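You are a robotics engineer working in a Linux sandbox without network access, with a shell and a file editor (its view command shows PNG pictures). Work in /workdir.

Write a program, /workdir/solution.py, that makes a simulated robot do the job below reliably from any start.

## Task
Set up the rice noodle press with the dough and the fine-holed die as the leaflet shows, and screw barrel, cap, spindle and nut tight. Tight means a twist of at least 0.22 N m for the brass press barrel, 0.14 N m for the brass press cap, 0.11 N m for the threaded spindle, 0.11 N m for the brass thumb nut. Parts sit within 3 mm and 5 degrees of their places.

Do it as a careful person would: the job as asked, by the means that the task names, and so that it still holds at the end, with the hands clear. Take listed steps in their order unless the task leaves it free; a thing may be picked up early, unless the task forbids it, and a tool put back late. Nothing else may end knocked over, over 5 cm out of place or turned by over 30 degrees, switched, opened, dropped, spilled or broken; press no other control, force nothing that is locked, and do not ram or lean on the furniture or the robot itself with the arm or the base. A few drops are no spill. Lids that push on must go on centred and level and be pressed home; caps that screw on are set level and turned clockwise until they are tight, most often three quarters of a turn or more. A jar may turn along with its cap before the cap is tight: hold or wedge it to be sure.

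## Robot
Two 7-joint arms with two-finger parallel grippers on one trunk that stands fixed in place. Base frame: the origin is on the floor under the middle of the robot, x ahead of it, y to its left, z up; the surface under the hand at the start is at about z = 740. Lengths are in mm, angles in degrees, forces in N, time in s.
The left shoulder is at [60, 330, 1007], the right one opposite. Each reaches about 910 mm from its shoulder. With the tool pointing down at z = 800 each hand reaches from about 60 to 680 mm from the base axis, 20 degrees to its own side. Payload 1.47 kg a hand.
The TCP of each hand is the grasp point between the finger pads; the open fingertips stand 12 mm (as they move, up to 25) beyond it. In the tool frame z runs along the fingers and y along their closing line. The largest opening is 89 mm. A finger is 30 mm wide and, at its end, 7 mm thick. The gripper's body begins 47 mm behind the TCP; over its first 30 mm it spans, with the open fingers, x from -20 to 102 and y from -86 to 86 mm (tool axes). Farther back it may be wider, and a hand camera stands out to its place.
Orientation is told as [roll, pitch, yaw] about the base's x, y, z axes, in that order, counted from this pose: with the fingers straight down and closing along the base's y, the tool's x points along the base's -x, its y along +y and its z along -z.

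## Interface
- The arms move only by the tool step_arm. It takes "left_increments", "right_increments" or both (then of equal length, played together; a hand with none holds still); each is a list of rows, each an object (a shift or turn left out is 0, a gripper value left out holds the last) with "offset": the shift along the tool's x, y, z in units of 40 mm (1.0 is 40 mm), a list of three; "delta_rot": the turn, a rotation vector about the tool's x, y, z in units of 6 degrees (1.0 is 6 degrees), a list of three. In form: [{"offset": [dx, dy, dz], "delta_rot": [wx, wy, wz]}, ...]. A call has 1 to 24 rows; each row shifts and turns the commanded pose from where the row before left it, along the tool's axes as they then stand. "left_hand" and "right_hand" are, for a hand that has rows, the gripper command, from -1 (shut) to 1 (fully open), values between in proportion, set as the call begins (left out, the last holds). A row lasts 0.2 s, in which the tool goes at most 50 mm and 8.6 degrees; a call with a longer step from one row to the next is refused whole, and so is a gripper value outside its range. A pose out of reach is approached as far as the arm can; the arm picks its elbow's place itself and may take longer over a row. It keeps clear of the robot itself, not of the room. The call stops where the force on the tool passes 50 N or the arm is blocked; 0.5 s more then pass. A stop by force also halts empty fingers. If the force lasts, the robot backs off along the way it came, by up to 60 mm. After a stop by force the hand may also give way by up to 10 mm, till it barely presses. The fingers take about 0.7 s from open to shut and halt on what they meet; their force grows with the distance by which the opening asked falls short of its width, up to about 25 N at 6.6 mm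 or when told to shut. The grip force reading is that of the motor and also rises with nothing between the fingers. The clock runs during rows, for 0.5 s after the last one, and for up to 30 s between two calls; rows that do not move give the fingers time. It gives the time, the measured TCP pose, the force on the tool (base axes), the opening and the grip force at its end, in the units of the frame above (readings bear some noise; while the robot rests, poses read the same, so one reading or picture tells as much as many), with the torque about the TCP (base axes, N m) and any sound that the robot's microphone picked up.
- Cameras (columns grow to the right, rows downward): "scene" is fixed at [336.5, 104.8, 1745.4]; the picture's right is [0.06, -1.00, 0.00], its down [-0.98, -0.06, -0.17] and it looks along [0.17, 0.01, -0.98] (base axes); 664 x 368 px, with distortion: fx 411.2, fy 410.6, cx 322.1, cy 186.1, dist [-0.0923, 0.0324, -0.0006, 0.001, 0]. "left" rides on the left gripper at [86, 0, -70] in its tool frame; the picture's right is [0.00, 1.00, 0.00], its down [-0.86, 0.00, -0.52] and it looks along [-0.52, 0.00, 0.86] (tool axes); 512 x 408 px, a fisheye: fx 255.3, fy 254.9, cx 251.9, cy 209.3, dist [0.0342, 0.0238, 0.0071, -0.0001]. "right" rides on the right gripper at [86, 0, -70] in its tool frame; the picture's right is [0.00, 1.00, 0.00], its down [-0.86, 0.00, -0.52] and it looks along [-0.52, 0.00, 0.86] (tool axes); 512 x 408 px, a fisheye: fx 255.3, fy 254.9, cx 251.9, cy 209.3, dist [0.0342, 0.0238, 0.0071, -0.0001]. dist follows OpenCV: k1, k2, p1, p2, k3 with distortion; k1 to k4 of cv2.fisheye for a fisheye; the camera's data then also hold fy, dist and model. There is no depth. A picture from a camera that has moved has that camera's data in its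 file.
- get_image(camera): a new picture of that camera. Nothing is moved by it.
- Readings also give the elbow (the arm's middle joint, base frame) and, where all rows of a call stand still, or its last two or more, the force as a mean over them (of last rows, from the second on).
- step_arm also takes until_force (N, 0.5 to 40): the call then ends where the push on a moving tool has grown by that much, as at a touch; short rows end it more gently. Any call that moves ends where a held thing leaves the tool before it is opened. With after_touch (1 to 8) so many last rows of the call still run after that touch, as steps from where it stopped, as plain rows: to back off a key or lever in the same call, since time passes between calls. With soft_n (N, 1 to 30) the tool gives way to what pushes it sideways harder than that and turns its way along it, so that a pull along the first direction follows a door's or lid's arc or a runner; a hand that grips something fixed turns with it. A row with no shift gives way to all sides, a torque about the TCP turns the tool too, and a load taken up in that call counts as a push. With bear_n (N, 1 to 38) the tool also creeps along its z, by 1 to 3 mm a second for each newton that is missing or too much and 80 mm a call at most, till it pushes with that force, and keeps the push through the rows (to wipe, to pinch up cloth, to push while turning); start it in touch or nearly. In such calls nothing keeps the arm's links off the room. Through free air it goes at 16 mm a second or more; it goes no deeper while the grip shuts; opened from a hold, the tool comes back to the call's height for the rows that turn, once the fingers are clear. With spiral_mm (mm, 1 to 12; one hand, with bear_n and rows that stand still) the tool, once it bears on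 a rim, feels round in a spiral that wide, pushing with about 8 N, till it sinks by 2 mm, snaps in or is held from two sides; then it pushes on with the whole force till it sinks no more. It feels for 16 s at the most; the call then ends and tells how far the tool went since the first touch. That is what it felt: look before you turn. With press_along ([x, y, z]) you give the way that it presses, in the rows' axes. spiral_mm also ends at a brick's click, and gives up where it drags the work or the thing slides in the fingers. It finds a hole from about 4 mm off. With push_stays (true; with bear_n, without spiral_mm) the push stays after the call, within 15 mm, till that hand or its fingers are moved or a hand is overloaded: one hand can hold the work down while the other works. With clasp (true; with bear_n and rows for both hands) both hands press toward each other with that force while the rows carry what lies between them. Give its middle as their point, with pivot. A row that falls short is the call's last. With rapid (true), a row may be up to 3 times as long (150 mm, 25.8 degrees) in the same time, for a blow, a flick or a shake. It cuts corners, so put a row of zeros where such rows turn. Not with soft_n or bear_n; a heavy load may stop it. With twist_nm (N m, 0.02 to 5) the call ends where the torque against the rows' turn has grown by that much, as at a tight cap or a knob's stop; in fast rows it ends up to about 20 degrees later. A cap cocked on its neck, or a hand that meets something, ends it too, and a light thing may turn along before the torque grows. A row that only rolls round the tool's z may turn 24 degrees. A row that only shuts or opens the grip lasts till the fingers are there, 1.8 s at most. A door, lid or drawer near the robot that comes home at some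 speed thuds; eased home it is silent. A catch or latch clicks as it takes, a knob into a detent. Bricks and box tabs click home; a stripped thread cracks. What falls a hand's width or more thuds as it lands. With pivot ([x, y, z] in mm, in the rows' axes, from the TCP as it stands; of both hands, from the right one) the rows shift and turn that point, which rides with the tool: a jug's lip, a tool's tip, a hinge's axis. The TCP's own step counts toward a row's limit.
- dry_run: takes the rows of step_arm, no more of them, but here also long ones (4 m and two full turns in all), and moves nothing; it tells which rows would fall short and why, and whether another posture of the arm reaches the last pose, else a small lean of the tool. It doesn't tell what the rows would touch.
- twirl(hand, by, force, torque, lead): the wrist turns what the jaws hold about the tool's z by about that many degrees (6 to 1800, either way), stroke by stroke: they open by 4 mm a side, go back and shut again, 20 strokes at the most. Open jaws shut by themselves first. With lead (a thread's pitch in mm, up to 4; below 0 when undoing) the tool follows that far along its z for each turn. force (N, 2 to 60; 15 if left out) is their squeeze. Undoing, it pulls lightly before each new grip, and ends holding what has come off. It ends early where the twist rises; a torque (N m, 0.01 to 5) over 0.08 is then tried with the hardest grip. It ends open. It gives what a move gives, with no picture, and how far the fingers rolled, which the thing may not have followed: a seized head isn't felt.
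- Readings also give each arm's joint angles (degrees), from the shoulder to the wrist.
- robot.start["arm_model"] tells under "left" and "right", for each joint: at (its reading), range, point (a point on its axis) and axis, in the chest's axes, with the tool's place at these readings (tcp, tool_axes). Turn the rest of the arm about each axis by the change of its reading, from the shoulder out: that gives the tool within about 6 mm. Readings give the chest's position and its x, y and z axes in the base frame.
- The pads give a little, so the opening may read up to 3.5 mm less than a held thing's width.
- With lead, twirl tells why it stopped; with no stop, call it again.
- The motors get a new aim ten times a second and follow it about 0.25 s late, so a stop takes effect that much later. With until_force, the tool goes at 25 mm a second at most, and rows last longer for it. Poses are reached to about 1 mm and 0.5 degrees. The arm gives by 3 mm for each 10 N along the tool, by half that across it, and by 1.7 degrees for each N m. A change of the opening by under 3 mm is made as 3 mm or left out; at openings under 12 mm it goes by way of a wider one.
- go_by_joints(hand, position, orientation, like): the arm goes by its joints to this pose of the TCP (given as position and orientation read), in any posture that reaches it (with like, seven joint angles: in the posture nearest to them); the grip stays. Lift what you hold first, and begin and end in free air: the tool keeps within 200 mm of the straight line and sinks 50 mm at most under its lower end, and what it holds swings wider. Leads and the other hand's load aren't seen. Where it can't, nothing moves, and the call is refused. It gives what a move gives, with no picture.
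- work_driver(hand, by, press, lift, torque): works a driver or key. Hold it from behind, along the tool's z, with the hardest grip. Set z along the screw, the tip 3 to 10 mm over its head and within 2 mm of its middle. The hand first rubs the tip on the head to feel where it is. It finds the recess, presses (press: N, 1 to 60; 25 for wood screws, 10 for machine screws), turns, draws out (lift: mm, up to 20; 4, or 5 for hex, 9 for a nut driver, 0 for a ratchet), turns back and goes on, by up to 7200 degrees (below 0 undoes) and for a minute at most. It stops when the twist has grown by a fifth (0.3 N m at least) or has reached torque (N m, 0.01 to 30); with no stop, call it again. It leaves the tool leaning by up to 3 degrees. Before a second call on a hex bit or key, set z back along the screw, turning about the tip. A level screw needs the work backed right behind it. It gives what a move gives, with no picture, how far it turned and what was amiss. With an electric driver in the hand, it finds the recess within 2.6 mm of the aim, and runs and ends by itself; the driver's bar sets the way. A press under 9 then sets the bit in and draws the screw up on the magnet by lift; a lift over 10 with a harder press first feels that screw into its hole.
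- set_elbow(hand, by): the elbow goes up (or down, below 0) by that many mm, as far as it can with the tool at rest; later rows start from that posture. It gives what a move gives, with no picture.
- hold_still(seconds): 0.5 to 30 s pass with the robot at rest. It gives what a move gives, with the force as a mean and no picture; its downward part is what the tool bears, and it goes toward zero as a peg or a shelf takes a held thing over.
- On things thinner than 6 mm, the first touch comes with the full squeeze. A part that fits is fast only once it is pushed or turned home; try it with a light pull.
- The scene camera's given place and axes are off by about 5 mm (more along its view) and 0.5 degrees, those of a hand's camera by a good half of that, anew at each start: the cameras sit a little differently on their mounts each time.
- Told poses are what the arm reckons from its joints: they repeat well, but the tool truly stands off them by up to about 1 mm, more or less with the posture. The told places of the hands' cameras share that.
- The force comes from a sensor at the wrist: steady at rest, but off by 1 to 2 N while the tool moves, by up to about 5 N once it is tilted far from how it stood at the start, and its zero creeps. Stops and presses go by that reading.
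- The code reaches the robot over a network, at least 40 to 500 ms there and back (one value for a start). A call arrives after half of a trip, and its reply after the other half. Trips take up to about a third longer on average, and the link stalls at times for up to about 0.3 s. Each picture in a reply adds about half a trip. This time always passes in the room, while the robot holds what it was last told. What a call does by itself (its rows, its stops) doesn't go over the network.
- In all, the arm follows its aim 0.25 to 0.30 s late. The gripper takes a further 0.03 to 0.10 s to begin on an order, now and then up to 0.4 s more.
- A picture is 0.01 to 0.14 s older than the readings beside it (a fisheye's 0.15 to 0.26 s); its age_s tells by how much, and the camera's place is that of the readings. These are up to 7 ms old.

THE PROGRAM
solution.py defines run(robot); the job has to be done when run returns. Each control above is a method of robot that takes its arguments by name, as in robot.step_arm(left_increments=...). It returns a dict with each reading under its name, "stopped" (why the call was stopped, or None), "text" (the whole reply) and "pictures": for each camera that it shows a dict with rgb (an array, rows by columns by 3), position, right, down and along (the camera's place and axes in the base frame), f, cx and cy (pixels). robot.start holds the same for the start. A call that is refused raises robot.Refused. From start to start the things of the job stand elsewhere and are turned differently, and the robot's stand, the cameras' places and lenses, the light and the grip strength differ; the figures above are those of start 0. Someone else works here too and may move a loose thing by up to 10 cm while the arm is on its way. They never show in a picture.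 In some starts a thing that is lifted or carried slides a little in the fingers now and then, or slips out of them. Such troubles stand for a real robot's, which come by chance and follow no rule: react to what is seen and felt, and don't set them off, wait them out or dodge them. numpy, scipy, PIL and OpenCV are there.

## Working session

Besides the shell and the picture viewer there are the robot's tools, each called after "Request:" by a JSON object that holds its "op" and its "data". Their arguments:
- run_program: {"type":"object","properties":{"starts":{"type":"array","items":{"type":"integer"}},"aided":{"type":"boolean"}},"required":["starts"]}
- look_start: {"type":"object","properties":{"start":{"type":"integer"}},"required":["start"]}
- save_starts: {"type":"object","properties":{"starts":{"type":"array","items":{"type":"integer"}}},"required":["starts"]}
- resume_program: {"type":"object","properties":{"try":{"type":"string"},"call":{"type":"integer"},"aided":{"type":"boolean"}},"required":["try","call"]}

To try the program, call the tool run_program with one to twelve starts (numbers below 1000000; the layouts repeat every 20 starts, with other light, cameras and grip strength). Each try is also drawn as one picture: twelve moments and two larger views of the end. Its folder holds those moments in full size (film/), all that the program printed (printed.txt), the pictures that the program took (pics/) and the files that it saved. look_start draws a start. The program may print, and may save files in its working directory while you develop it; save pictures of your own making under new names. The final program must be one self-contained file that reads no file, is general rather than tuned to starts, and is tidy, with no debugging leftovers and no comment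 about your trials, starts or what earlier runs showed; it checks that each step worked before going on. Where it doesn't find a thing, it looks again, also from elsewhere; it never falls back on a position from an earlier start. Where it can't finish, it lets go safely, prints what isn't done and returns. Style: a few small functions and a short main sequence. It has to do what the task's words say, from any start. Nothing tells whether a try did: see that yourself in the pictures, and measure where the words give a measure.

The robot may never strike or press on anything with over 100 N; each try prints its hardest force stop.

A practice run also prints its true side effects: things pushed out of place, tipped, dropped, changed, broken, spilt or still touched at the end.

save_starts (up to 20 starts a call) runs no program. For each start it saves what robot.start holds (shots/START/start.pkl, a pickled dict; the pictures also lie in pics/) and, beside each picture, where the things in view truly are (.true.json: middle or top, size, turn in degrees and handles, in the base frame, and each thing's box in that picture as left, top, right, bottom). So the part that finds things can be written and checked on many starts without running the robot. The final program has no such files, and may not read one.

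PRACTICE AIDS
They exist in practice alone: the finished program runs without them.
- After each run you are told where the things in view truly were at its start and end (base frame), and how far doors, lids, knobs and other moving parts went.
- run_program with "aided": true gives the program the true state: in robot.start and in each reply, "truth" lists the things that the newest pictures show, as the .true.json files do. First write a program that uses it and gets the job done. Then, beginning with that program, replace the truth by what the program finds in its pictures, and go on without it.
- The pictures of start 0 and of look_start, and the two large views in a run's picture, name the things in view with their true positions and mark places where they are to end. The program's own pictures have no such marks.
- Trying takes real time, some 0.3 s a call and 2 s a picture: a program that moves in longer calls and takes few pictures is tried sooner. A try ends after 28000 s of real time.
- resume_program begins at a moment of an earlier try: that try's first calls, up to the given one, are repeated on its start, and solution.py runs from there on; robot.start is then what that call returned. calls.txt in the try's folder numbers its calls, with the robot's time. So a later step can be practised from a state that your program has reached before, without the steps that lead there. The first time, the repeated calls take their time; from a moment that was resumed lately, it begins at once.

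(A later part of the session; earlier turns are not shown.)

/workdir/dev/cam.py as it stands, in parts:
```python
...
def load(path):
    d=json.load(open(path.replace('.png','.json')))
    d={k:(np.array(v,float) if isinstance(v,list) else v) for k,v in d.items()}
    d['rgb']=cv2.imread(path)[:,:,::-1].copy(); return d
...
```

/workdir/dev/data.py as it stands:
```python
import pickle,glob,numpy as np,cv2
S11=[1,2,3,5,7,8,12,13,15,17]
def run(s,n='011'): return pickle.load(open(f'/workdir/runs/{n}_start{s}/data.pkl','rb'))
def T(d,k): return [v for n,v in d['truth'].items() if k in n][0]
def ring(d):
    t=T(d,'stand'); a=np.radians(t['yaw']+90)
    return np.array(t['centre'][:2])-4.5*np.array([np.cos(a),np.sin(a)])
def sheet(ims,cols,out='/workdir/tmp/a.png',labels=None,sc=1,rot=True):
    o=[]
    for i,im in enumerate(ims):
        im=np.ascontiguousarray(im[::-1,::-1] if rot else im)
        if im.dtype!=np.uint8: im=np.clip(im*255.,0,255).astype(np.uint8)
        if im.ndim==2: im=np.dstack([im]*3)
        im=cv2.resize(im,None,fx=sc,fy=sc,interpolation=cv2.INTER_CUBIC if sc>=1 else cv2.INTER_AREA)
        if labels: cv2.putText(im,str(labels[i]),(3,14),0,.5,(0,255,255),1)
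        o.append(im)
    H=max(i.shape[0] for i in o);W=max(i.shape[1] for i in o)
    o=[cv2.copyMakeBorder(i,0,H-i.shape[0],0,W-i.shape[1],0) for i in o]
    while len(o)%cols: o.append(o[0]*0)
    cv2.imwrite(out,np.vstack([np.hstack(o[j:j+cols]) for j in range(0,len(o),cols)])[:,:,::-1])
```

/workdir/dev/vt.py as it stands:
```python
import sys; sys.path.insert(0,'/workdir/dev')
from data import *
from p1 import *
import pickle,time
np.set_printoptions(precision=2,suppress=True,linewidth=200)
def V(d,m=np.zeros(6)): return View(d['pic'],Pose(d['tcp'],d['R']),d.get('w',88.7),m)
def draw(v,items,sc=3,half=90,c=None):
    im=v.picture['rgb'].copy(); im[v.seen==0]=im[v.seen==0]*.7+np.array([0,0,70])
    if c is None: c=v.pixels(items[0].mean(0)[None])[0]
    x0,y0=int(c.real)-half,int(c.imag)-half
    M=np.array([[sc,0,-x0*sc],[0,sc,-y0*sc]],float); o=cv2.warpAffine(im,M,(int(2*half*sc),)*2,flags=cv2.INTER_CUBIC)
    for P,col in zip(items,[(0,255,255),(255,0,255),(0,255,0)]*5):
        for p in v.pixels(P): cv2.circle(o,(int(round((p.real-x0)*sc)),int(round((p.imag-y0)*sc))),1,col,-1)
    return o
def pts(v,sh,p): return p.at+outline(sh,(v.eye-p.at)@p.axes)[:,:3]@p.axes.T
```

View /workdir/start0/pics/000_scene.png

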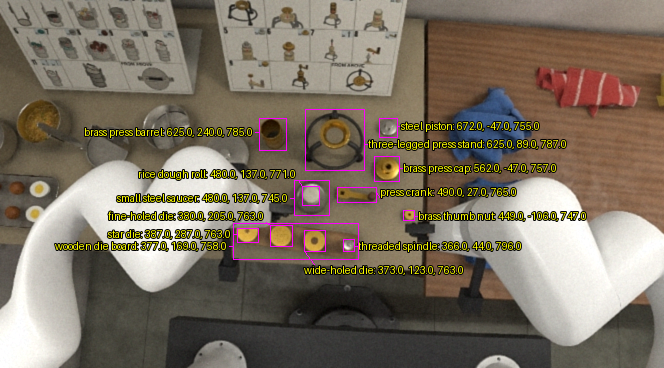

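```bash
cd /workdir; ls runs/011_start1 runs/011_start1/film | head -50; cat runs/011_start1/printed.txt | cut -c1-260 | head -150
```

```text
runs/011_start1:
calls.txt
data.pkl
film
film.png
pics
printed.txt
solution.py

runs/011_start1/film:
00_0s.png
01_22s.png
02_50s.png
03_72s.png
04_104s.png
05_130s.png
06_174s.png
07_210s.png
08_286s.png
09_350s.png
10_452s.png
11_495s.png
gripped fine rel [-0.23  0.35 20.6 ] tilt 0 [327.0, 115.0, 763.0] [762.0, 765.0] w 50.4 gf 26.9 t 35.0
lifted fine rel [-0.25  0.06 20.2 ] tilt 0 [328.0, 115.0, 865.0] [863.0, 867.0] w 50.4 gf 26.7 t 37.5
above fine rel [-0.3   0.56 20.6 ] tilt 0 [526.0, 17.0, 864.0] [863.0, 866.0] w 50.4 gf 27.1 t 40.5
   TRUE fine-holed die [527.0, 16.0, 821.0] yaw 97.0 tilt 0 [820.0, 823.0]
gripped barrel rel [-0.37 -0.01 27.6 ] tilt 0 [609.0, 198.0, 785.0] [740.0, 830.0] w 51.4 gf 27.6 t 59.0
lifted barrel rel [-0.21 -0.06 27.4 ] tilt 1 [609.0, 198.0, 903.0] [858.0, 948.0] w 51.4 gf 27.1 t 61.7
above barrel rel [-1.6   0.53 27.4 ] tilt 0 [527.0, 15.0, 903.0] [858.0, 948.0] w 51.4 gf 27.1 t 67.3
touch barrel t 72.5 left [524.2, 16.2, 901.6] [0.0, -0.1, -34.2] F [0.0, -0.7, -2.0] T [0.05, -0.07, -0.01] w 51.4 gf 27.1 j7 143.0 stop stopped in row 5 (left hand): the force on the tool changed by as much 
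stroke 293 t 76.4 left [524.5, 15.1, 899.7] [-0.3, -0.1, 32.4] F [-0.3, -2.5, 0.9] T [0.02, 0.06, 0.03] w 51.4 gf 27.0 j7 -124.1 stop None 
stroke 572 t 88.2 left [524.5, 15.2, 898.3] [-0.2, 0.0, 28.1] F [1.5, -0.2, 3.3] T [0.11, 0.12, 0.03] w 51.4 gf 27.0 j7 -124.8 stop None 
stroke 851 t 98.7 left [524.4, 15.3, 896.6] [-0.1, 0.1, 23.2] F [-1.8, -0.8, 3.9] T [0.05, 0.05, 0.03] w 52.1 gf 27.2 j7 -126.9 stop None 
stroke 1020 t 109.6 left [526.0, 14.7, 896.7] [-0.1, 0.6, 132.1] F [6.0, -1.8, 2.5] T [0.08, -0.12, 0.02] w 51.4 gf 27.6 j7 -21.6 stop None 
  tighten barrel 1092 [0.03, 0.03, 0.04, 0.04, 0.1, 0.49]
 t 115.3 left [524.8, 14.4, 895.7] [-0.1, 0.3, 60.9] F [-0.1, 0.1, 7.3] T [0.02, 0.06, 0.49] w 51.4 gf 26.6 j7 -88.8 stop None 
   TRUE three-legged press stand [530.0, 16.0, 787.0] yaw -90.0 tilt 0 [740.0, 834.0]
   TRUE brass press barrel [526.0, 16.0, 868.0] yaw 92.0 tilt 0 [823.0, 913.0]
   TRUE brass press barrel [526.0, 16.0, 868.0] yaw 92.0 tilt 0 [823.0, 913.0]
gripped dough rel [-0.19 -0.19 35.9 ] tilt 0 [474.0, 167.0, 771.0] [744.0, 799.0] w 35.7 gf 2.9 t 134.5
lifted dough rel [-0.16  0.35 35.8 ] tilt 0 [475.0, 167.0, 953.0] [926.0, 981.0] w 35.7 gf 2.8 t 138.2
above dough rel [-0.76  0.07 35.2 ] tilt 0 [526.0, 16.0, 955.0] [927.0, 982.0] w 35.7 gf 2.6 t 142.6
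 t 150.8 left [524.9, 15.7, 939.7] [0.3, -0.5, -90.6] F [0.2, 0.1, -0.5] T [-0.01, 0.03, 0.01] w 35.7 gf 2.7 j7 110.3 stop None 
   TRUE rice dough roll [526.0, 15.0, 850.0] yaw 94.0 tilt 0 [823.0, 878.0]
gripped piston rel [-0.74 -0.46 27.1 ] tilt 0 [629.0, -155.0, 755.0] [740.0, 770.0] w 19.6 gf 26.9 t 173.1
lifted piston rel [-1.08 -0.25 27.3 ] tilt 0 [628.0, -156.0, 938.0] [923.0, 953.0] w 19.6 gf 26.5 t 176.2
above piston rel [-1.17  0.08 27.3 ] tilt 0 [524.0, 16.0, 938.0] [923.0, 953.0] w 19.6 gf 26.9 t 179.1
 t 182.0 right [526.1, 15.7, 950.5] [-0.1, 0.2, 170.4] F [0.7, -0.2, -1.6] T [0.03, -0.05, -0.01] w 19.6 gf 27.4 j7 10.4 stop stopped in row 5 (right hand): the force on the tool changed by as muc 
   TRUE steel piston [525.0, 16.0, 893.0] yaw -180.0 tilt 0 [878.0, 908.0]
gripped cap rel [-0.01 -0.13  5.8 ] tilt 0 [544.0, -125.0, 757.0] [740.0, 774.0] w 59.8 gf 26.8 t 194.6
lifted cap rel [0.71 0.1  6.4 ] tilt 0 [544.0, -126.0, 944.0] [927.0, 962.0] w 59.8 gf 26.3 t 197.7
above cap rel [ 0.52 -0.27  6.4 ] tilt 0 [525.0, 16.0, 944.0] [927.0, 962.0] w 59.8 gf 25.9 t 204.3
touch cap t 209.7 right [526.3, 15.4, 930.2] [0.2, 0.2, -30.0] F [0.4, -0.3, -1.9] T [0.03, -0.07, -0.03] w 59.8 gf 26.7 j7 -143.3 stop stopped in row 5 (right hand): the force on the tool changed by as muc 
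stroke 293 t 213.4 right [526.1, 16.1, 928.3] [-0.2, 0.0, 37.0] F [1.2, -0.7, 0.4] T [-0.02, -0.16, -0.03] w 59.5 gf 26.6 j7 143.7 stop None 
stroke 578 t 224.0 right [526.3, 16.2, 926.2] [-0.1, -0.2, 45.4] F [0.1, 1.5, 2.7] T [0.01, -0.19, 0.01] w 60.5 gf 26.7 j7 137.7 stop None 
stroke 859 t 235.6 right [526.0, 16.5, 924.8] [-0.1, -0.1, 52.0] F [0.3, 2.0, 1.5] T [0.18, 0.03, 0.0] w 60.5 gf 26.7 j7 134.5 stop None 
stroke 1020 t 244.7 right [525.0, 16.2, 921.6] [-0.1, -0.1, 175.4] F [-3.5, -1.1, 2.4] T [0.06, -0.04, 0.02] w 59.5 gf 26.6 j7 23.2 stop None 
  tighten cap 1080 [0.02, 0.0, 0.03, 0.14, 0.19, 0.22, 0.24]
 t 251.1 right [525.8, 16.3, 921.0] [0.1, -0.5, 116.0] F [-4.9, -1.2, 8.4] T [0.01, 0.08, 0.24] w 59.5 gf 26.1 j7 78.5 stop None 
   TRUE three-legged press stand [530.0, 16.0, 787.0] yaw -90.0 tilt 0 [740.0, 834.0]
   TRUE brass press cap [526.0, 16.0, 918.0] yaw -110.0 tilt 0 [901.0, 935.0]
   TRUE brass press cap [526.0, 16.0, 918.0] yaw -110.0 tilt 0 [901.0, 935.0]
gripped spindle rel [ 0.25 -0.39 30.3 ] tilt 1 [340.0, -45.0, 796.0] [748.0, 845.0] w 23.1 gf 26.6 t 273.6
lifted spindle rel [ 0.22 -0.98 30.2 ] tilt 1 [341.0, -47.0, 995.0] [947.0, 1044.0] w 23.1 gf 26.7 t 276.5
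above spindle rel [ 0.35  0.59 30.4 ] tilt 1 [526.0, 16.0, 995.0] [947.0, 1044.0] w 23.1 gf 26.7 t 283.8
touch spindle t 293.8 left [525.7, 15.3, 1004.6] [0.1, 0.1, -55.4] F [-1.4, -1.3, 0.4] T [0.03, -0.01, -0.01] w 23.1 gf 27.2 j7 130.0 stop stopped in row 6 (left hand): the force on the tool changed by as much 
stroke 280 t 297.4 left [526.0, 15.8, 999.9] [0.0, 0.2, 24.8] F [-0.2, -0.2, 1.7] T [-0.02, -0.02, 0.02] w 23.1 gf 27.4 j7 -127.6 stop None 
stroke 563 t 307.3 left [526.2, 15.9, 995.2] [0.2, -0.1, 19.2] F [-0.9, 2.8, 2.9] T [-0.01, 0.07, 0.03] w 23.4 gf 27.4 j7 -130.9 stop None 
stroke 850 t 318.8 left [525.9, 15.6, 990.6] [0.1, -0.1, 13.0] F [-0.4, 0.3, 1.8] T [-0.03, 0.01, -0.03] w 23.4 gf 26.7 j7 -135.1 stop None 
stroke 1020 t 328.6 left [525.0, 16.1, 987.8] [-0.1, -0.1, 128.9] F [-1.5, 2.0, 3.4] T [0.0, 0.08, 0.02] w 23.1 gf 26.9 j7 -21.3 stop None 
  tighten spindle 1076 [0.02, 0.02, 0.05, 0.13, 0.16, 0.19]
 t 334.1 left [525.6, 15.8, 986.5] [-0.1, 0.1, 73.0] F [-3.0, 2.5, 7.2] T [0.01, 0.15, 0.19] w 23.1 gf 27.0 j7 -75.6 stop None 
   TRUE three-legged press stand [530.0, 16.0, 787.0] yaw -90.0 tilt 0 [740.0, 834.0]
   TRUE threaded spindle [526.0, 16.0, 957.0] yaw 27.0 tilt 0 [908.0, 1005.0]
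   TRUE threaded spindle [526.0, 16.0, 957.0] yaw 27.0 tilt 0 [908.0, 1005.0]
gripped crank rel [-33.51  -0.04   0.9 ] tilt 0 [447.0, -124.0, 765.0] [740.0, 790.0] w 24.1 gf 27.0 t 363.1
lifted crank rel [-33.71  -0.09   1.38] tilt 0 [447.0, -124.0, 1038.0] [1012.0, 1063.0] w 24.1 gf 26.5 t 367.2
above crank rel [-33.76  -0.2    1.26] tilt 0 [510.0, 46.0, 1037.0] [1012.0, 1063.0] w 24.1 gf 26.9 t 372.3
crank down t 377.8 left [525.7, 16.0, 1018.9] [-0.3, 0.3, 116.9] F [-0.1, 0.3, -1.2] T [-0.09, -0.02, 0.01] w 24.1 gf 27.5 j7 -32.3 stop stopped in row 7 (left hand): the force on the tool changed by as much 
set crank rel [-33.41  -0.46   0.73] tilt 0 [511.0, 46.0, 1018.0] [992.0, 1043.0] w 24.1 gf 27.5 t 377.8
   !! ['the left tool went since the first touch: [-0.3, 0.3, -8.1]']
spiral t 381.3 left [525.3, 16.3, 1010.4] [0.0, 0.2, 117.0] F [-0.1, 0.5, 0.4] T [-0.06, -0.02, 0.01] w 24.1 gf 26.8 j7 -32.3 stop stopped in row 3 (left hand): it sank and bears again, or is held from 
   TRUE press crank [509.0, 50.0, 1005.0] yaw 117.0 tilt 12 [970.0, 1039.0]
   TRUE threaded spindle [526.0, 16.0, 957.0] yaw 27.0 tilt 0 [908.0, 1005.0]
gripped nut rel [-1.67 -0.58 19.7 ] tilt 1 [682.0, 96.0, 748.0] [740.0, 755.0] w 24.8 gf 26.7 t 397.6
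lifted nut rel [-1.21 -0.42 19.9 ] tilt 1 [650.0, 109.0, 1056.0] [1048.0, 1064.0] w 24.8 gf 26.7 t 402.7
above nut rel [-1.05  0.44 20.2 ] tilt 1 [526.0, 15.0, 1020.0] [1012.0, 1028.0] w 24.8 gf 26.7 t 409.2
set nut rel [-1.52  0.88 20.71] tilt 1 [527.0, 15.0, 1011.0] [1004.0, 1019.0] w 24.8 gf 26.6 t 413.2
touch nut t 413.2 left [525.4, 15.9, 1031.7] [0.1, -0.2, -59.4] F [-0.8, 0.5, 0.4] T [-0.01, -0.01, 0.01] w 24.8 gf 26.6 j7 146.5 stop stopped in row 5 (left hand): the force on the tool changed by as much 
stroke 296 t 417.2 left [524.2, 15.4, 1027.6] [-0.1, 0.2, 3.9] F [-2.2, 1.6, 3.5] T [0.03, 0.03, 0.03] w 24.8 gf 26.7 j7 -141.5 stop None 
stroke 591 t 428.9 left [525.8, 15.6, 1029.9] [-0.1, -0.3, 1.4] F [-0.8, 0.1, 3.1] T [-0.03, 0.02, 0.03] w 24.1 gf 26.2 j7 -142.6 stop None 
stroke 885 t 440.2 left [525.0, 15.5, 1028.7] [-0.1, 0.0, -0.3] F [-0.7, 0.7, 3.1] T [0.04, -0.04, 0.04] w 24.8 gf 26.7 j7 -143.3 stop None 
stroke 1020 t 448.8 left [525.6, 15.6, 1027.9] [0.0, 0.1, 157.7] F [-1.4, 0.4, 3.0] T [0.01, 0.08, 0.04] w 24.8 gf 26.9 j7 11.7 stop None 
  tighten nut 1188 [0.04, 0.03, 0.04, 0.04, 0.04, 0.05, 0.04, 0.05, 0.04, 0.04, 0.04, 0.04, 0.04, 0.04]
 t 462.6 left [525.7, 15.9, 1026.8] [-0.4, -0.3, -10.4] F [-2.7, 0.4, 8.5] T [0.06, 0.13, 0.04] w 24.8 gf 27.1 j7 -152.7 stop None 
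  tighten nut 1440 [0.03, 0.03, 0.03, 0.03, 0.03, 0.04, 0.03, 0.03, 0.04, 0.04, 0.04, 0.04, 0.04, 0.04, 0.04, 0.05, 0.04, 0.04, 0.04, 0.04, 0.03]
 t 490.4 left [525.1, 15.2, 1026.3] [-0.3, -0.3, 40.8] F [-1.6, 1.3, 9.1] T [0.06, -0.01, 0.03] w 24.8 gf 27.3 j7 -101.3 stop None 
   TRUE three-legged press stand [530.0, 16.0, 787.0] yaw -90.0 tilt 0 [740.0, 834.0]
   TRUE brass thumb nut [526.0, 16.0, 1004.0] yaw 125.0 tilt 0 [997.0, 1012.0]
```

```bash
cd /workdir; cat shots/0/pics/*scene.true.json | head -c 7000; echo; cat tmp/t14.py; cat tmp/t15.py
```

```text
{"time_s": 0.0, "things": [{"name": "three-legged press stand", "centre": [625.0, 89.0, 787.0], "size": [150.0, 159.0, 94.0], "yaw": -87.0, "tilt": 0, "foot_top_z": [740.0, 834.0], "box": [305, 109, 364, 170]}, {"name": "fine-holed die", "centre": [380.0, 205.0, 763.0], "size": [51.0, 51.0, 3.0], "yaw": 85.0, "tilt": 0, "foot_top_z": [762.0, 765.0], "box": [270, 225, 292, 246]}, {"name": "rice dough roll", "centre": [480.0, 137.0, 771.0], "size": [41.0, 41.0, 55.0], "yaw": 93.0, "tilt": 0, "foot_top_z": [744.0, 799.0], "box": [302, 186, 319, 205]}, {"name": "steel piston", "centre": [672.0, -47.0, 755.0], "size": [44.0, 44.0, 30.0], "yaw": -137.0, "tilt": 0, "foot_top_z": [740.0, 770.0], "box": [379, 118, 397, 137]}, {"name": "press crank", "centre": [490.0, 27.0, 765.0], "size": [93.0, 24.0, 50.0], "yaw": -97.0, "tilt": 0, "foot_top_z": [740.0, 790.0], "box": [337, 187, 376, 202]}, {"name": "brass press barrel", "centre": [625.0, 240.0, 785.0], "size": [52.0, 52.0, 90.0], "yaw": 24.0, "tilt": 0, "foot_top_z": [740.0, 830.0], "box": [259, 118, 286, 150]}, {"name": "brass press cap", "centre": [562.0, -47.0, 757.0], "size": [60.0, 60.0, 34.0], "yaw": -11.0, "tilt": 0, "foot_top_z": [740.0, 774.0], "box": [374, 156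, 399, 181]}, {"name": "threaded spindle", "centre": [366.0, 44.0, 796.0], "size": [24.0, 24.0, 97.0], "yaw": 85.0, "tilt": 0, "foot_top_z": [748.0, 845.0], "box": [343, 239, 354, 251]}, {"name": "brass thumb nut", "centre": [449.0, -106.0, 747.0], "size": [25.0, 25.0, 15.0], "yaw": 103.0, "tilt": 0, "foot_top_z": [740.0, 755.0], "box": [403, 210, 414, 220]}, {"name": "tiffin spoon", "centre": [392.0, 368.0, 811.0], "size": [5.0, 28.0, 130.0], "yaw": -90.0, "tilt": 2, "foot_top_z": [746.0, 876.0]}, {"name": "tiffin fork", "centre": [456.0, 368.0, 811.0], "size": [3.0, 22.0, 130.0], "yaw": -90.0, "tilt": 2, "foot_top_z": [746.0, 876.0]}, {"name": "star die", "centre": [387.0, 287.0, 763.0], "size": [51.0, 51.0, 3.0], "yaw": 85.0, "tilt": 0, "foot_top_z": [762.0, 765.0], "box": [237, 228, 258, 242]}, {"name": "wide-holed die", "centre": [373.0, 123.0, 763.0], "size": [51.0, 51.0, 3.0], "yaw": 85.0, "tilt": 0, "foot_top_z": [762.0, 765.0], "box": [304, 230, 325, 251]}, {"name": "wooden die board", "centre": [377.0, 169.0, 758.0], "size": [300.0, 60.0, 36.0], "yaw": -95.0, "tilt": 0, "foot_top_z": [740.0, 776.0], "box": [233, 223, 358, 259]}, {"name": "wooden cutlery block", "centre": [424.0, 370.0, 758.0], "size": [50.0, 110.0, 36.0], "yaw": -90.0, "tilt": 0, "foot_top_z": [740.0, 776.0]}, {"name": "small steel saucer", "centre": [480.0, 137.0, 745.0], "size": [86.0, 82.0, 10.0], "yaw": 93.0, "tilt": 0, "foot_top_z": [740.0, 750.0], "box": [294, 180, 329, 215]}]}
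import sys; sys.path.insert(0,'/workdir/dev')
from vt import *
A0=np.array([[0,1,0],[-.8556,0,-.5177],[-.5177,0,.8556]])
def V2(d,mode,m=np.zeros(6)):
    p=dict(d['pic']); R=d['R']
    if mode==2: U,_,W=np.linalg.svd(np.array([p['right'],p['down'],p['along']]).T@A0); R=U@W
    if mode: p['position']=d['tcp']+R@[86,0,-70]; p['right'],p['down'],p['along']=A0@R.T
    v=View(p,Pose(d['tcp'],R),d.get('w',88.7),m); v.R=R; return v
for mode in (0,1,2):
  E=[];FY=[];SQ=[];Y=[]
  for s in S11:
    D=run(s); cal=[d for d in D if d['tag']=='cal']; h=cal[0]['hand']
    g,e=solve_mount([V2(d,mode) for d in cal],np.r_[ring(D[0]),740]); E.append(e); m=g[:6]
    ds=[d for d in D if d['hand']==h and d['tag']=='square']
    if ds: SQ.append(np.std([fit([V2(d,mode,m)],Shape([(12,62,76),(2.8,86,97),(29.4,-7,8.7),(14.5,10,27)]),Pose(np.r_[ring(d),907.7]),(3,3,0,0,0,0)).at[:2] for d in ds],0).mean())
    y=[]
    for k in('barrel','crank','nut','cap'):
        z,sh=SHAPES[k]; g=[d for d in D if d['tag']=='gripped '+k and d['hand']==h]; a=[d for d in D if d['tag']=='above '+k]
        if not g or a[0]['w']<5: continue
        g,a=g[0],a[0]; A=a['R']@DOWN
        if k=='crank' and A[:,0]@turn(T(a,k)['yaw']*UP)[:,0]<0: A=A@turn(180*UP)
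        v=V2(a,mode,m); p=fit([v],sh,Pose(a['tcp']+(740+z-g['tcp'][2])*UP,A),(3,2,0,0,0,0)); y.append((v.R.T@(p.at-a['tcp']))[1])
    Y.append(np.round(y,1))
  print(mode,np.array(E),'\n',np.array(SQ),'\n',*Y)
import sys,re; sys.path.insert(0,'/workdir/dev')
from vt import *
for k in('barrel','cap','spindle','nut','crank'):
    o=[]
    for s in S11:
        g=[d for d in run(s) if d['tag']=='gripped '+k]; txt=open(f'runs/011_start{s}/printed.txt').read()
        m=re.search(('touch '+k if k!='crank' else 'crank down')+r' t \S+ \w+ \[\S+ \S+ (\S+)\]',txt)
        if m: o.append(float(m[1])-g[0]['tcp'][2]+SHAPES[k][0])
    print(k,np.array(o))
```

View /workdir/runs/011_start1/film.png

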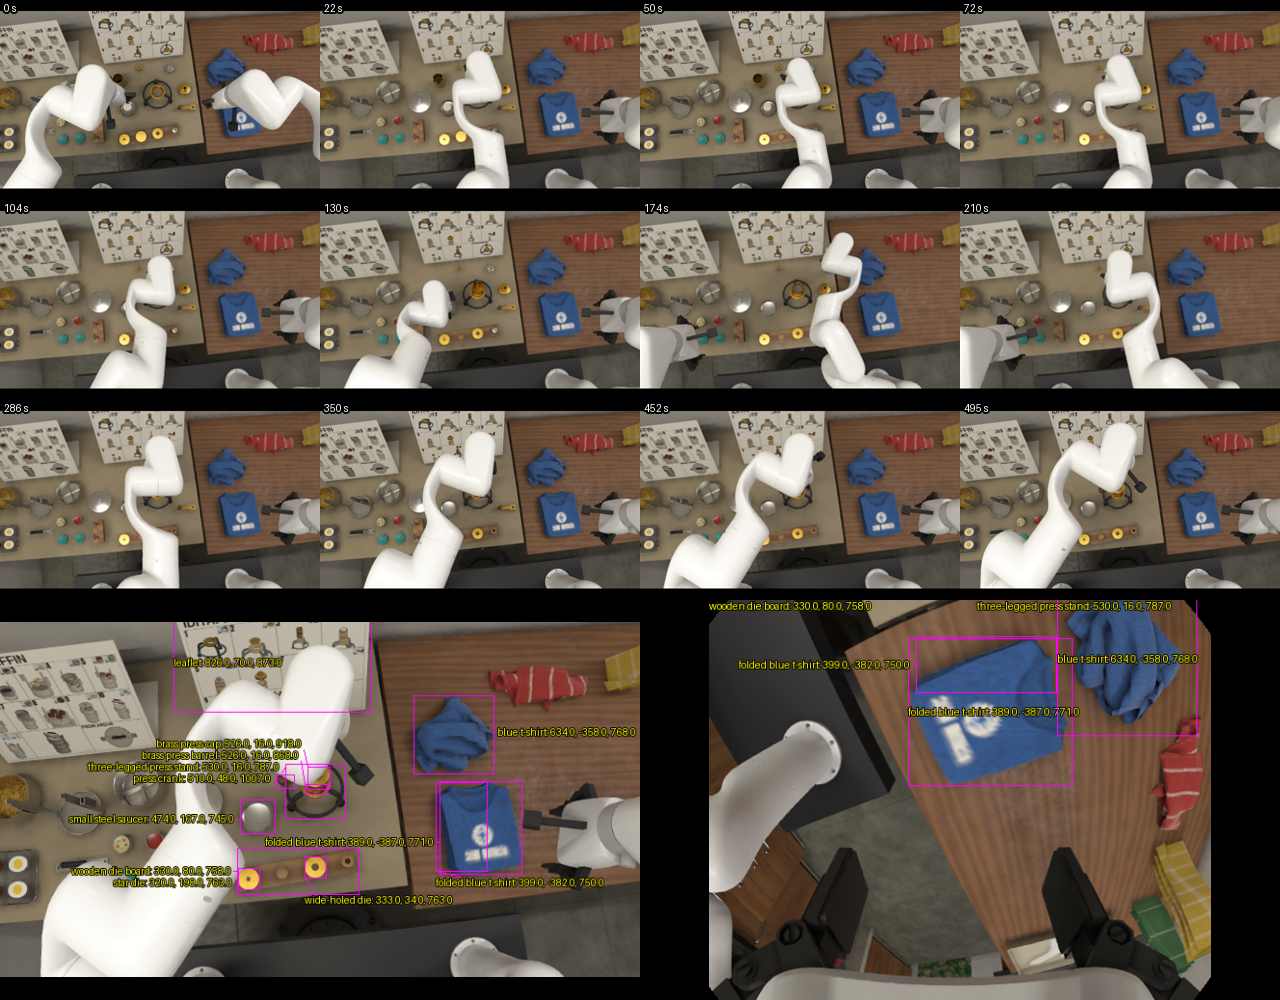

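```bash
cd /workdir; python -c "
import sys; sys.path.insert(0,'dev')
from data import *
D=run(1); print([(i,d['tag']) for i,d in enumerate(D)])
idx=[0,1,2,3,4,5,10,11,13,15,16,18]
sheet([D[i]['pic']['rgb'] for i in idx],4,labels=[D[i]['tag'] for i in idx],sc=.85)
print({k:v for k,v in D[0]['pic'].items() if k!='rgb'})
"; cat runs/011_start1/calls.txt | head -30 | cut -c1-200
python - <<'E'
import json,glob,numpy as np
for s in range(20):
    t=json.load(open(glob.glob(f'/workdir/shots/{s}/pics/*scene.true.json')[0]))['things']
    print(s,' '.join(f"{x['name'].split()[-1][:5] if 'die' not in x['name'] or 'board' in x['name'] else x['name'][:4]}({x['centre'][0]:.0f},{x['centre'][1]:.0f})"+(f"@{x['yaw']:.0f}" if 'crank' in x['name'] else '') for x in t if not any(k in x['name'] for k in ('star','wide','board','saucer','spoon','fork'))))
E
```

```text
[(0, 'survey'), (1, 'survey'), (2, 'survey'), (3, 'survey'), (4, 'cal'), (5, 'cal'), (6, 'cal'), (7, 'cal'), (8, 'cal'), (9, 'cal'), (10, 'hover fine'), (11, 'gripped fine'), (12, 'lifted fine'), (13, 'above fine'), (14, 'after fine'), (15, 'hover barrel'), (16, 'gripped barrel'), (17, 'lifted barrel'), (18, 'above barrel'), (19, 'done barrel'), (20, 'after barrel'), (21, 'hover dough'), (22, 'gripped dough'), (23, 'lifted dough'), (24, 'above dough'), (25, 'after dough'), (26, 'hover piston'), (27, 'gripped piston'), (28, 'lifted piston'), (29, 'above piston'), (30, 'after piston'), (31, 'hover cap'), (32, 'gripped cap'), (33, 'lifted cap'), (34, 'above cap'), (35, 'done cap'), (36, 'after cap'), (37, 'hover spindle'), (38, 'gripped spindle'), (39, 'lifted spindle'), (40, 'above spindle'), (41, 'done spindle'), (42, 'square'), (43, 'square'), (44, 'square'), (45, 'after spindle'), (46, 'hover crank'), (47, 'gripped crank'),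 (48, 'lifted crank'), (49, 'above crank'), (50, 'set crank'), (51, 'done crank'), (52, 'after crank'), (53, 'hover nut'), (54, 'gripped nut'), (55, 'lifted nut'), (56, 'above nut'), (57, 'set nut'), (58, 'done nut'), (59, 'end')]
{'position': array([ 344.7,  170. , 1069.2]), 'right': array([-1.4e-03,  1.0e+00,  8.0e-04]), 'down': array([8.562e-01, 8.000e-04, 5.166e-01]), 'along': array([ 0.5166,  0.0015, -0.8562]), 'f': 255.3, 'cx': 251.9, 'cy': 209.3, 'fy': 254.9, 'dist': array([ 0.0342,  0.0238,  0.0071, -0.0001]), 'model': 'fisheye', 'age_s': 0.23}
1 1.4 s step_arm
2 1.6 s get_image
3 1.9 s get_image
4 4.0 s step_arm
5 4.1 s get_image
6 4.4 s get_image
7 6.2 s step_arm
8 8.6 s step_arm
9 9.7 s step_arm
10 11.6 s step_arm
11 11.8 s get_image
12 13.4 s step_arm
13 13.6 s get_image
14 15.7 s step_arm
15 17.0 s step_arm
16 17.2 s get_image
17 19.2 s step_arm
18 20.5 s step_arm
19 20.7 s get_image
20 22.3 s step_arm
21 22.5 s get_image
22 24.5 s step_arm
23 25.9 s step_arm
24 26.1 s get_image
25 26.4 s get_image
26 28.4 s step_arm
27 30.2 s step_arm
28 31.9 s step_arm
29 32.1 s get_image
30 33.1 s step_arm
0 stand(625,89) fine(380,205) roll(480,137) pisto(672,-47) crank(490,27)@-97 barre(625,240) cap(562,-47) spind(366,44) nut(449,-106) block(424,370)
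1 stand(530,16) fine(327,115) roll(474,167) pisto(665,-63) crank(447,-124)@89 barre(609,198) cap(544,-125) spind(340,-45) nut(683,96) t-shi(389,-387) lid(524,310) block(374,320)
2 stand(588,23) fine(365,60) roll(473,177) pisto(641,-131) crank(442,-81)@-102 barre(602,189) cap(528,-134) spind(355,-100) nut(284,-53) block(374,320)
3 stand(538,37) fine(386,72) roll(560,191) pisto(634,-100) crank(399,-196)@129 barre(668,189) cap(531,-104) spind(391,-89) nut(470,209) block(424,320) t-shi(439,-387)
4 stand(511,39) fine(332,63) roll(444,175) pisto(623,-154) crank(414,-164)@-4 barre(632,245) cap(537,-98) spind(354,-97) nut(582,159) block(374,320) lid(524,310) cup(434,422)
5 stand(570,-63) fine(338,17) roll(468,84) pisto(626,-217) crank(404,-268)@40 barre(596,65) cap(543,-233) spind(349,-144) nut(446,-39) block(374,220)
6 stand(609,28) fine(395,162) roll(509,180) pisto(669,-108) crank(426,-119)@-48 barre(690,193) cap(603,189) spind(409,2) nut(530,-142) block(424,320) lid(574,310)
7 stand(573,18) fine(314,21) roll(487,161) pisto(629,-142) crank(399,-58)@-91 barre(625,161) cap(503,-120) spind(316,-140) nut(375,193) block(374,320)
8 stand(555,30) fine(341,70) roll(447,177) pisto(642,-116) crank(451,-125)@-82 barre(600,165) cap(534,-117) spind(349,-91) nut(425,80) block(374,320)
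9 stand(548,30) fine(327,48) roll(468,190) pisto(570,-130) crank(409,-14)@99 barre(636,239) cap(478,-122) spind(341,-113) nut(345,244) block(374,320)
10 stand(638,-25) fine(425,44) roll(612,130) pisto(700,-180) crank(506,-244)@58 barre(716,151) cap(607,-152) spind(421,-117) nut(751,-52) t-shi(489,-436) t-shi(499,-432) block(474,270)
11 stand(504,84) fine(360,142) roll(489,236) pisto(624,-15) crank(428,-70)@-90 barre(589,250) cap(502,-59) spind(369,-19) nut(288,25) block(374,370)
12 stand(572,11) fine(345,102) roll(480,156) pisto(599,-132) crank(419,-144)@-14 barre(579,144) cap(524,-132) spind(344,-59) nut(417,-58) t-shi(389,-387) t-shi(399,-382)
13 stand(544,-81) fine(330,20) roll(434,83) pisto(612,-233) crank(408,-60)@83 barre(568,62) cap(511,-226) spind(339,-140) nut(625,180) block(374,220)
14 stand(628,29) fine(391,81) roll(503,188) pisto(709,-141) crank(475,-107)@-89 barre(476,81) cap(612,-117) spind(390,-80) nut(400,-156) t-shi(439,-387) t-shi(449,-382)
15 stand(606,-24) fine(381,-21) roll(492,138) pisto(686,-177) crank(469,-128)@-104 barre(614,151) cap(561,-165) spind(365,-181) nut(681,124) block(424,270)
16 stand(500,21) fine(342,70) roll(502,186) pisto(642,-55) crank(414,-126)@77 barre(625,194) cap(485,-105) spind(347,-91) nut(627,36) block(374,320) lid(524,310)
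17 stand(602,-8) fine(369,77) roll(476,143) pisto(456,-63) crank(523,-155)@-148 barre(622,143) cap(680,-163) spind(362,-84) nut(379,224) block(424,320) lid(574,310)
18 stand(566,84) fine(341,133) roll(459,230) pisto(420,95) crank(340,-146)@48 barre(615,239) cap(531,-80) spind(342,-28) nut(278,-59) t-shi(389,-337)
19 stand(626,-25) fine(400,10) roll(519,133) pisto(760,-188) crank(501,-122)@97 barre(666,140) cap(576,-163) spind(386,-151) nut(438,175) block(424,270)
```

View /workdir/tmp/a.png

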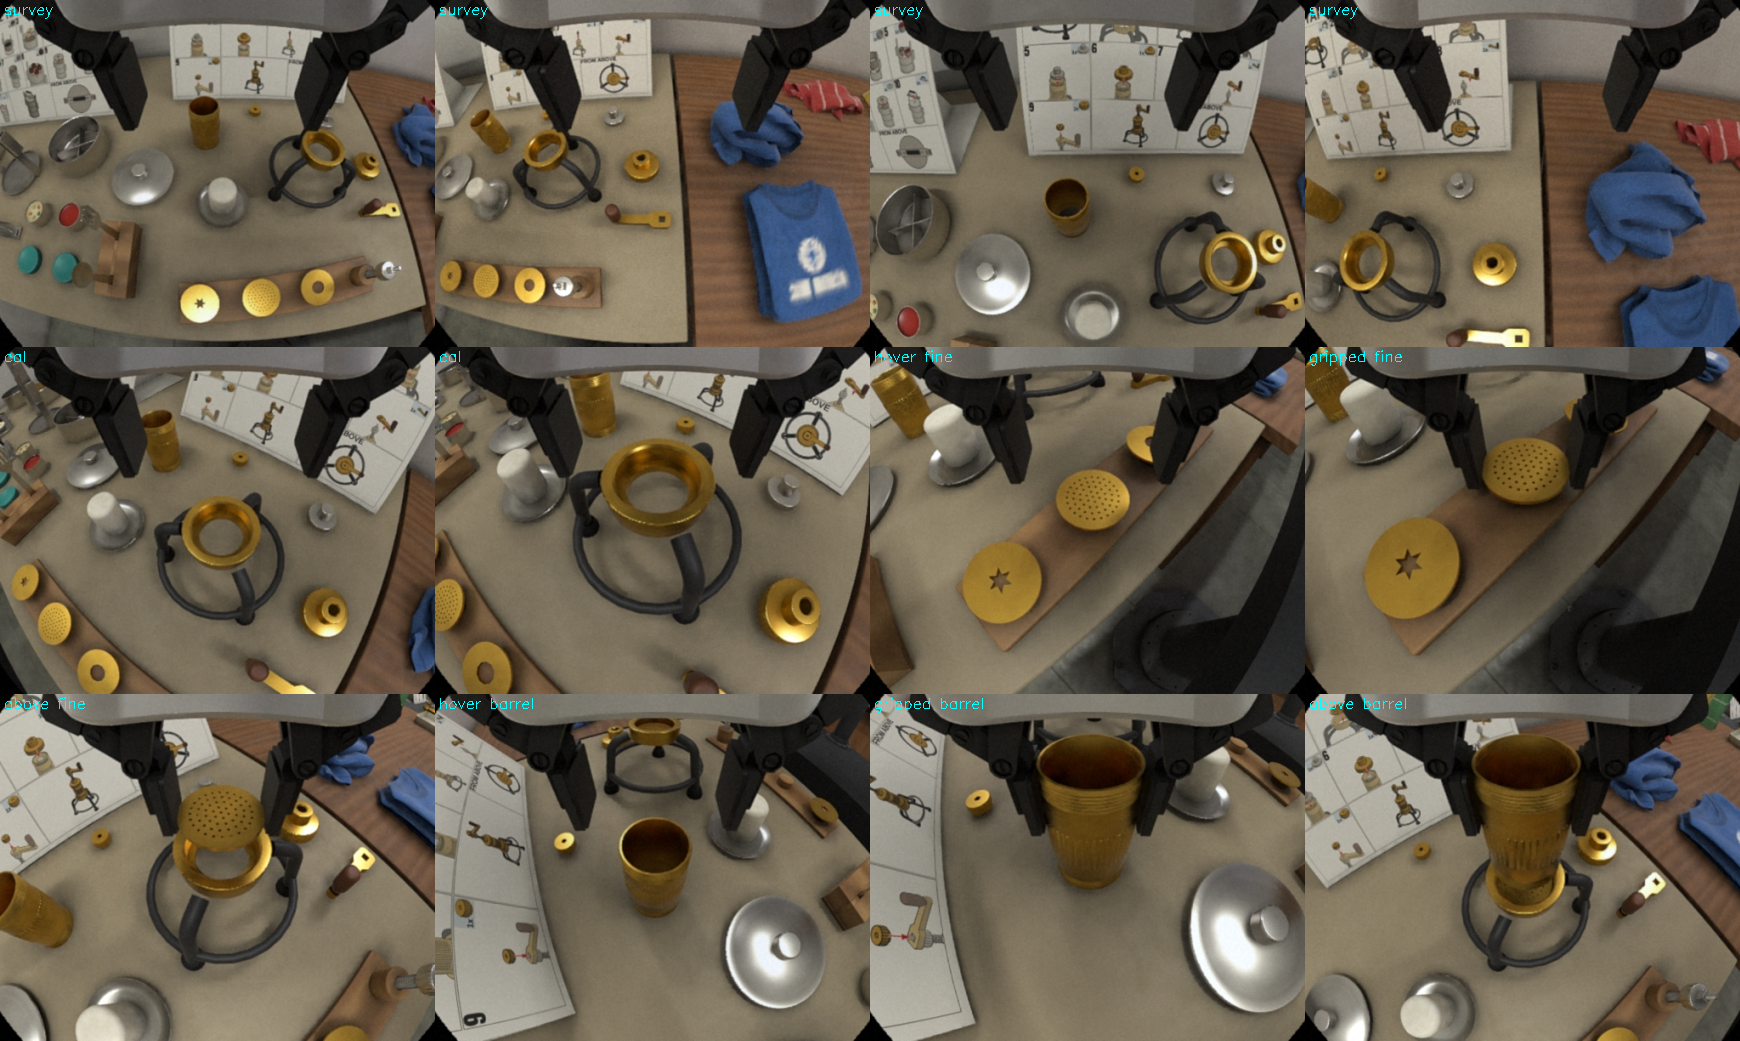

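```bash
cd /workdir; grep -l twirl runs/*/solution.py; for f in $(grep -l twirl runs/*/solution.py); do d=$(dirname $f); echo == $d; grep -n twirl $f | cut -c1-220; grep -i -A2 twirl $d/printed.txt | cut -c1-330 | head -30; done; grep -v "^stroke\|^ t\|TRUE" runs/011_start17/printed.txt | cut -c1-250 | tail -12; python - <<'E'
import pickle
s=pickle.load(open('/workdir/shots/0/start.pkl','rb'))
print(s.keys()); print(s['arm_model'])
E
```

```text
runs/006_start0/solution.py
== runs/006_start0
96:        rep=b.upd(robot.twirl(hand=h,by=180,force=25,torque=.3,lead=2)); tail(rep); b.show(h); snap(b,h); b.tr('barrel','stand')
  File "solution.py", line 117, in run
    try: job(b,D)
         ~~~^^^^^
  File "solution.py", line 202, in job
    h=fetch('cap',60,743,950); bring(h,'cap',950,940,150); down(b,h,15,3,3); screw2(h,60,3,.14,'cap'); after(h,975,'cap')
                               ~~~~~^^^^^^^^^^^^^^^^^^^^^
  File "solution.py", line 171, in bring
    if np.linalg.norm(e)>60: raise RuntimeError('dropped '+k)
                             ^^^^^^^^^^^^^^^^^^^^^^^^^^^^^^^^
RuntimeError: dropped cap
dict_keys(['stopped', 'text', 'time', 'left_position', 'left_orientation', 'left_contact_force', 'left_ft_torque', 'left_grip_width', 'left_gripper_force', 'left_joint angles', 'left_elbow', 'right_position', 'right_orientation', 'right_contact_force', 'right_ft_torque', 'right_grip_width', 'right_gripper_force', 'right_joint angles', 'right_elbow', 'chest position', 'chest axes', 'pictures', 'arm_model'])
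{'left': {'at': [83.86, -41.08, -45.82, 118.54, -28.24, 92.33, -135.19], 'range': [[-175.0, 175.0], [-116.0, 118.0], [-175.0, 175.0], [-3.0, 181.0], [-175.0, 175.0], [-95.0, 178.0], [-175.0, 175.0]], 'point': [[60.0, 330.0, 0.0], [60.0, 330.0, 0.0], [39.4, 521.4, 220.8], [79.8, 498.1, 244.9], [346.4, 285.0, 327.6], [346.4, 285.0, 327.6], [400.6, 231.5, 230.7]], 'axis': [[0.0, 0.0, -1.0], [0.9943, 0.1069, 0.0], [0.0703, -0.6534, -0.7537], [0.6352, 0.6119, -0.4713], [-0.7093, 0.7037, -0.0422], [0.7043, 0.7099, 0.0017], [-0.0023, -0.0001, 1.0]], 'slides': [False, False, False, False, False, False, False], 'tcp': [400.9, 231.5, 80.9], 'tool_axes': [[-1.0, -0.0007, -0.0023], [-0.0007, 1.0, 0.0001], [0.0023, 0.0001, -1.0]]}, 'right': {'at': [47.33, -15.25, -9.2, 106.74, -2.42, 88.15, -141.47], 'range': [[-175.0, 175.0], [-116.0, 118.0], [-175.0, 175.0], [-3.0, 181.0], [-175.0, 175.0], [-95.0, 178.0], [-175.0, 175.0]], 'point': [[60.0, -330.0, 0.0], [60.0, -330.0, 0.0], [7.8, -386.6, 282.7], [47.8, -355.6, 296.3], [319.5, -143.5, 363.7], [319.5, -143.5, 363.7], [379.2, -96.0, 266.9]], 'axis': [[0.0, 0.0, 1.0], [-0.7352, 0.6778, 0.0], [-0.1782, -0.1933, 0.9648], [-0.6213, 0.7825, 0.042], [0.782, 0.6225, -0.0294], [-0.6228, 0.7824, -0.0002], [0.0024, 0.0016, -1.0]], 'slides': [False, False, False, False, False, False, False], 'tcp': [379.6, -95.7, 117.1], 'tool_axes': [[-1.0, 0.0002, -0.0024], [0.0002, 1.0, 0.0016], [0.0024, 0.0016, -1.0]]}}
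```

```bash
cd /workdir; grep -h "tighten" runs/011*/printed.txt | cut -c1-200 | sort | head -80; for s in 2 3 5 7 8 13 15; do grep -h "gripped barrel" runs/011_start$s/printed.txt | cut -c60-; done
```

```text
  tighten barrel 1092 [0.0, 0.05, 0.04, 0.04, 0.06, 0.36]
  tighten barrel 1092 [0.01, -0.03, 0.03, 0.02, 0.09, 0.46]
  tighten barrel 1092 [0.03, 0.03, 0.04, 0.04, 0.1, 0.49]
  tighten barrel 1092 [0.04, -0.03, 0.04, 0.04, 0.12, 0.22, 0.32, 0.47]
  tighten barrel 1092 [0.04, 0.02, 0.0, 0.02, 0.09, 0.46]
  tighten barrel 1100 [0.0, 0.04, 0.04, 0.03, 0.11, 0.18, 0.31, 0.32, 0.17, 0.46]
  tighten barrel 1100 [0.04, 0.0, 0.03, 0.04, 0.08, 0.25, 0.19, 0.47]
  tighten barrel 1104 [0.0, 0.02, 0.02, 0.01, 0.03, 0.29, 0.15, 0.29, 0.44]
  tighten barrel 1160 [-0.02, 0.03, 0.02, 0.02, 0.03, 0.23, 0.2, 0.06, 0.34, 0.21, 0.09, 0.27, 0.2, 0.06, 0.24, 0.18, 0.06]
  tighten barrel 1280 [0.19, 0.08, 0.26, 0.15, 0.07, 0.23, 0.16, 0.08, 0.22, 0.09, 0.24, 0.17, 0.06, 0.24, 0.08, 0.42]
  tighten cap 1072 [0.01, 0.01, 0.08, 0.12, 0.16, 0.2, 0.23]
  tighten cap 1072 [0.03, 0.04, 0.08, 0.13, 0.16, 0.21, 0.23]
  tighten cap 1076 [0.0, 0.02, 0.07, 0.09, 0.13, 0.18, 0.2, 0.23]
  tighten cap 1076 [0.03, 0.02, 0.06, 0.18, 0.22, 0.25]
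  tighten cap 1076 [0.03, 0.03, 0.08, 0.12, 0.14, 0.19, 0.22, 0.24]
  tighten cap 1076 [0.03, 0.04, 0.08, 0.13, 0.16, 0.19, 0.22, 0.25]
  tighten cap 1080 [0.01, 0.01, 0.05, 0.17, 0.21, 0.22, 0.35]
  tighten cap 1080 [0.02, 0.0, 0.03, 0.14, 0.19, 0.22, 0.24]
  tighten nut 1176 [0.0, 0.01, 0.01, 0.02, 0.0, 0.01, 0.0, 0.0, 0.01, 0.01, -0.01, -0.04, 0.0]
  tighten nut 1176 [0.02, 0.03, 0.01, 0.02, 0.02, 0.01, 0.02, 0.02, 0.02, 0.03, 0.02, 0.02, 0.01]
  tighten nut 1188 [0.0, 0.0, -0.01, -0.01, 0.0, 0.01, 0.0, 0.01, 0.01, 0.01, 0.0, 0.01, 0.01, 0.01]
  tighten nut 1188 [0.01, 0.01, 0.02, 0.02, 0.01, 0.02, 0.02, 0.02, 0.02, 0.02, 0.01, 0.02, 0.01, -0.03]
  tighten nut 1188 [0.02, 0.01, 0.02, 0.03, 0.02, 0.02, 0.01, 0.01, 0.01, 0.02, 0.02, 0.02, 0.01, 0.01]
  tighten nut 1188 [0.03, 0.01, 0.02, 0.02, 0.02, 0.02, 0.02, 0.02, 0.02, 0.02, 0.03, 0.03, 0.02, 0.02]
  tighten nut 1188 [0.04, 0.03, 0.04, 0.04, 0.04, 0.05, 0.04, 0.05, 0.04, 0.04, 0.04, 0.04, 0.04, 0.04]
  tighten nut 1200 [-0.01, 0.03, 0.03, 0.03, 0.03, 0.03, 0.03, 0.03, 0.03, 0.03, 0.03, 0.03, 0.03, 0.02, 0.03]
  tighten nut 1368 [0.02, 0.02, 0.02, 0.02, 0.02, -0.01, 0.03, 0.03, 0.03, 0.02, 0.03, 0.03, 0.03, 0.03, 0.12, 0.14, 0.17, 0.2]
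  tighten nut 1412 [-0.01, -0.01, -0.04, 0.01, 0.01, 0.01, 0.02, 0.01, 0.01, 0.01, 0.0, 0.0, -0.01, 0.02, 0.09, 0.09, -0.01, 0.0, 0.02, 0.0, 0.02]
  tighten nut 1440 [0.0, 0.0, 0.0, 0.01, 0.01, 0.01, 0.02, 0.01, 0.02, 0.01, -0.01, -0.06, 0.03, 0.02, 0.03, 0.03, 0.03, 0.03, 0.03, 0.04, 0.06]
  tighten nut 1440 [0.01, 0.0, 0.01, 0.02, 0.01, 0.01, 0.01, 0.01, 0.0, 0.01, 0.0, 0.0, 0.01, 0.01, 0.01, 0.01, 0.0, -0.01, 0.0, 0.01, 0.01]
  tighten nut 1440 [0.02, 0.0, 0.0, 0.02, 0.01, 0.0, 0.01, 0.03, 0.04, 0.04, 0.03, 0.02, 0.02, 0.02, 0.01, 0.02, 0.03, 0.03, 0.02, 0.04, 0.13]
  tighten nut 1440 [0.02, 0.03, 0.03, 0.03, 0.03, 0.03, 0.03, 0.03, 0.02, 0.02, 0.02, 0.02, 0.03, 0.02, 0.02, 0.01, 0.02, 0.01, 0.02, 0.02, 0.02]
  tighten nut 1440 [0.03, 0.03, 0.03, 0.03, 0.03, 0.04, 0.03, 0.03, 0.04, 0.04, 0.04, 0.04, 0.04, 0.04, 0.04, 0.05, 0.04, 0.04, 0.04, 0.04, 0.03]
  tighten nut 1452 [0.02, 0.02, 0.02, 0.03, 0.02, 0.02, 0.01, 0.03, 0.02, 0.02, 0.03, 0.02, 0.02, 0.03, 0.02, 0.01, 0.02, 0.01, 0.02, 0.0, 0.03]
  tighten spindle 1072 [0.02, 0.03, 0.06, 0.1, 0.12, 0.16, 0.18]
  tighten spindle 1072 [0.02, 0.03, 0.07, 0.08, 0.11, 0.15, 0.18]
  tighten spindle 1076 [0.0, 0.01, 0.03, 0.12, 0.15, 0.18]
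  tighten spindle 1076 [0.02, 0.02, 0.05, 0.13, 0.16, 0.19]
  tighten spindle 1080 [0.0, 0.0, 0.03, 0.13, 0.14, 0.17, 0.19]
  tighten spindle 1092 [0.01, 0.02, 0.04, 0.13, 0.1, 0.06, 0.06, 0.16, 0.16, 0.19]
  tighten spindle 1172 [0.03, 0.03, 0.04, 0.03, 0.03, 0.03, 0.03, 0.03, 0.03, 0.03, 0.09, 0.1, 0.1, 0.13, 0.16, 0.18]
  tighten spindle 1172 [0.03, 0.03, 0.04, 0.03, 0.03, 0.04, 0.03, 0.03, 0.03, 0.03, 0.04, 0.14, 0.17, 0.2]
, 785.0] [740.0, 830.0] w 51.8 gf 23.5 t 56.4
, 785.0] [740.0, 830.0] w 52.0 gf 28.1 t 72.3
 785.0] [740.0, 830.0] w 51.7 gf 27.6 t 52.6
, 785.0] [740.0, 830.0] w 51.5 gf 24.1 t 61.1
, 785.0] [740.0, 830.0] w 51.1 gf 20.9 t 72.0
 785.0] [740.0, 830.0] w 51.9 gf 26.4 t 63.2
, 785.0] [740.0, 830.0] w 52.0 gf 27.9 t 70.7
```

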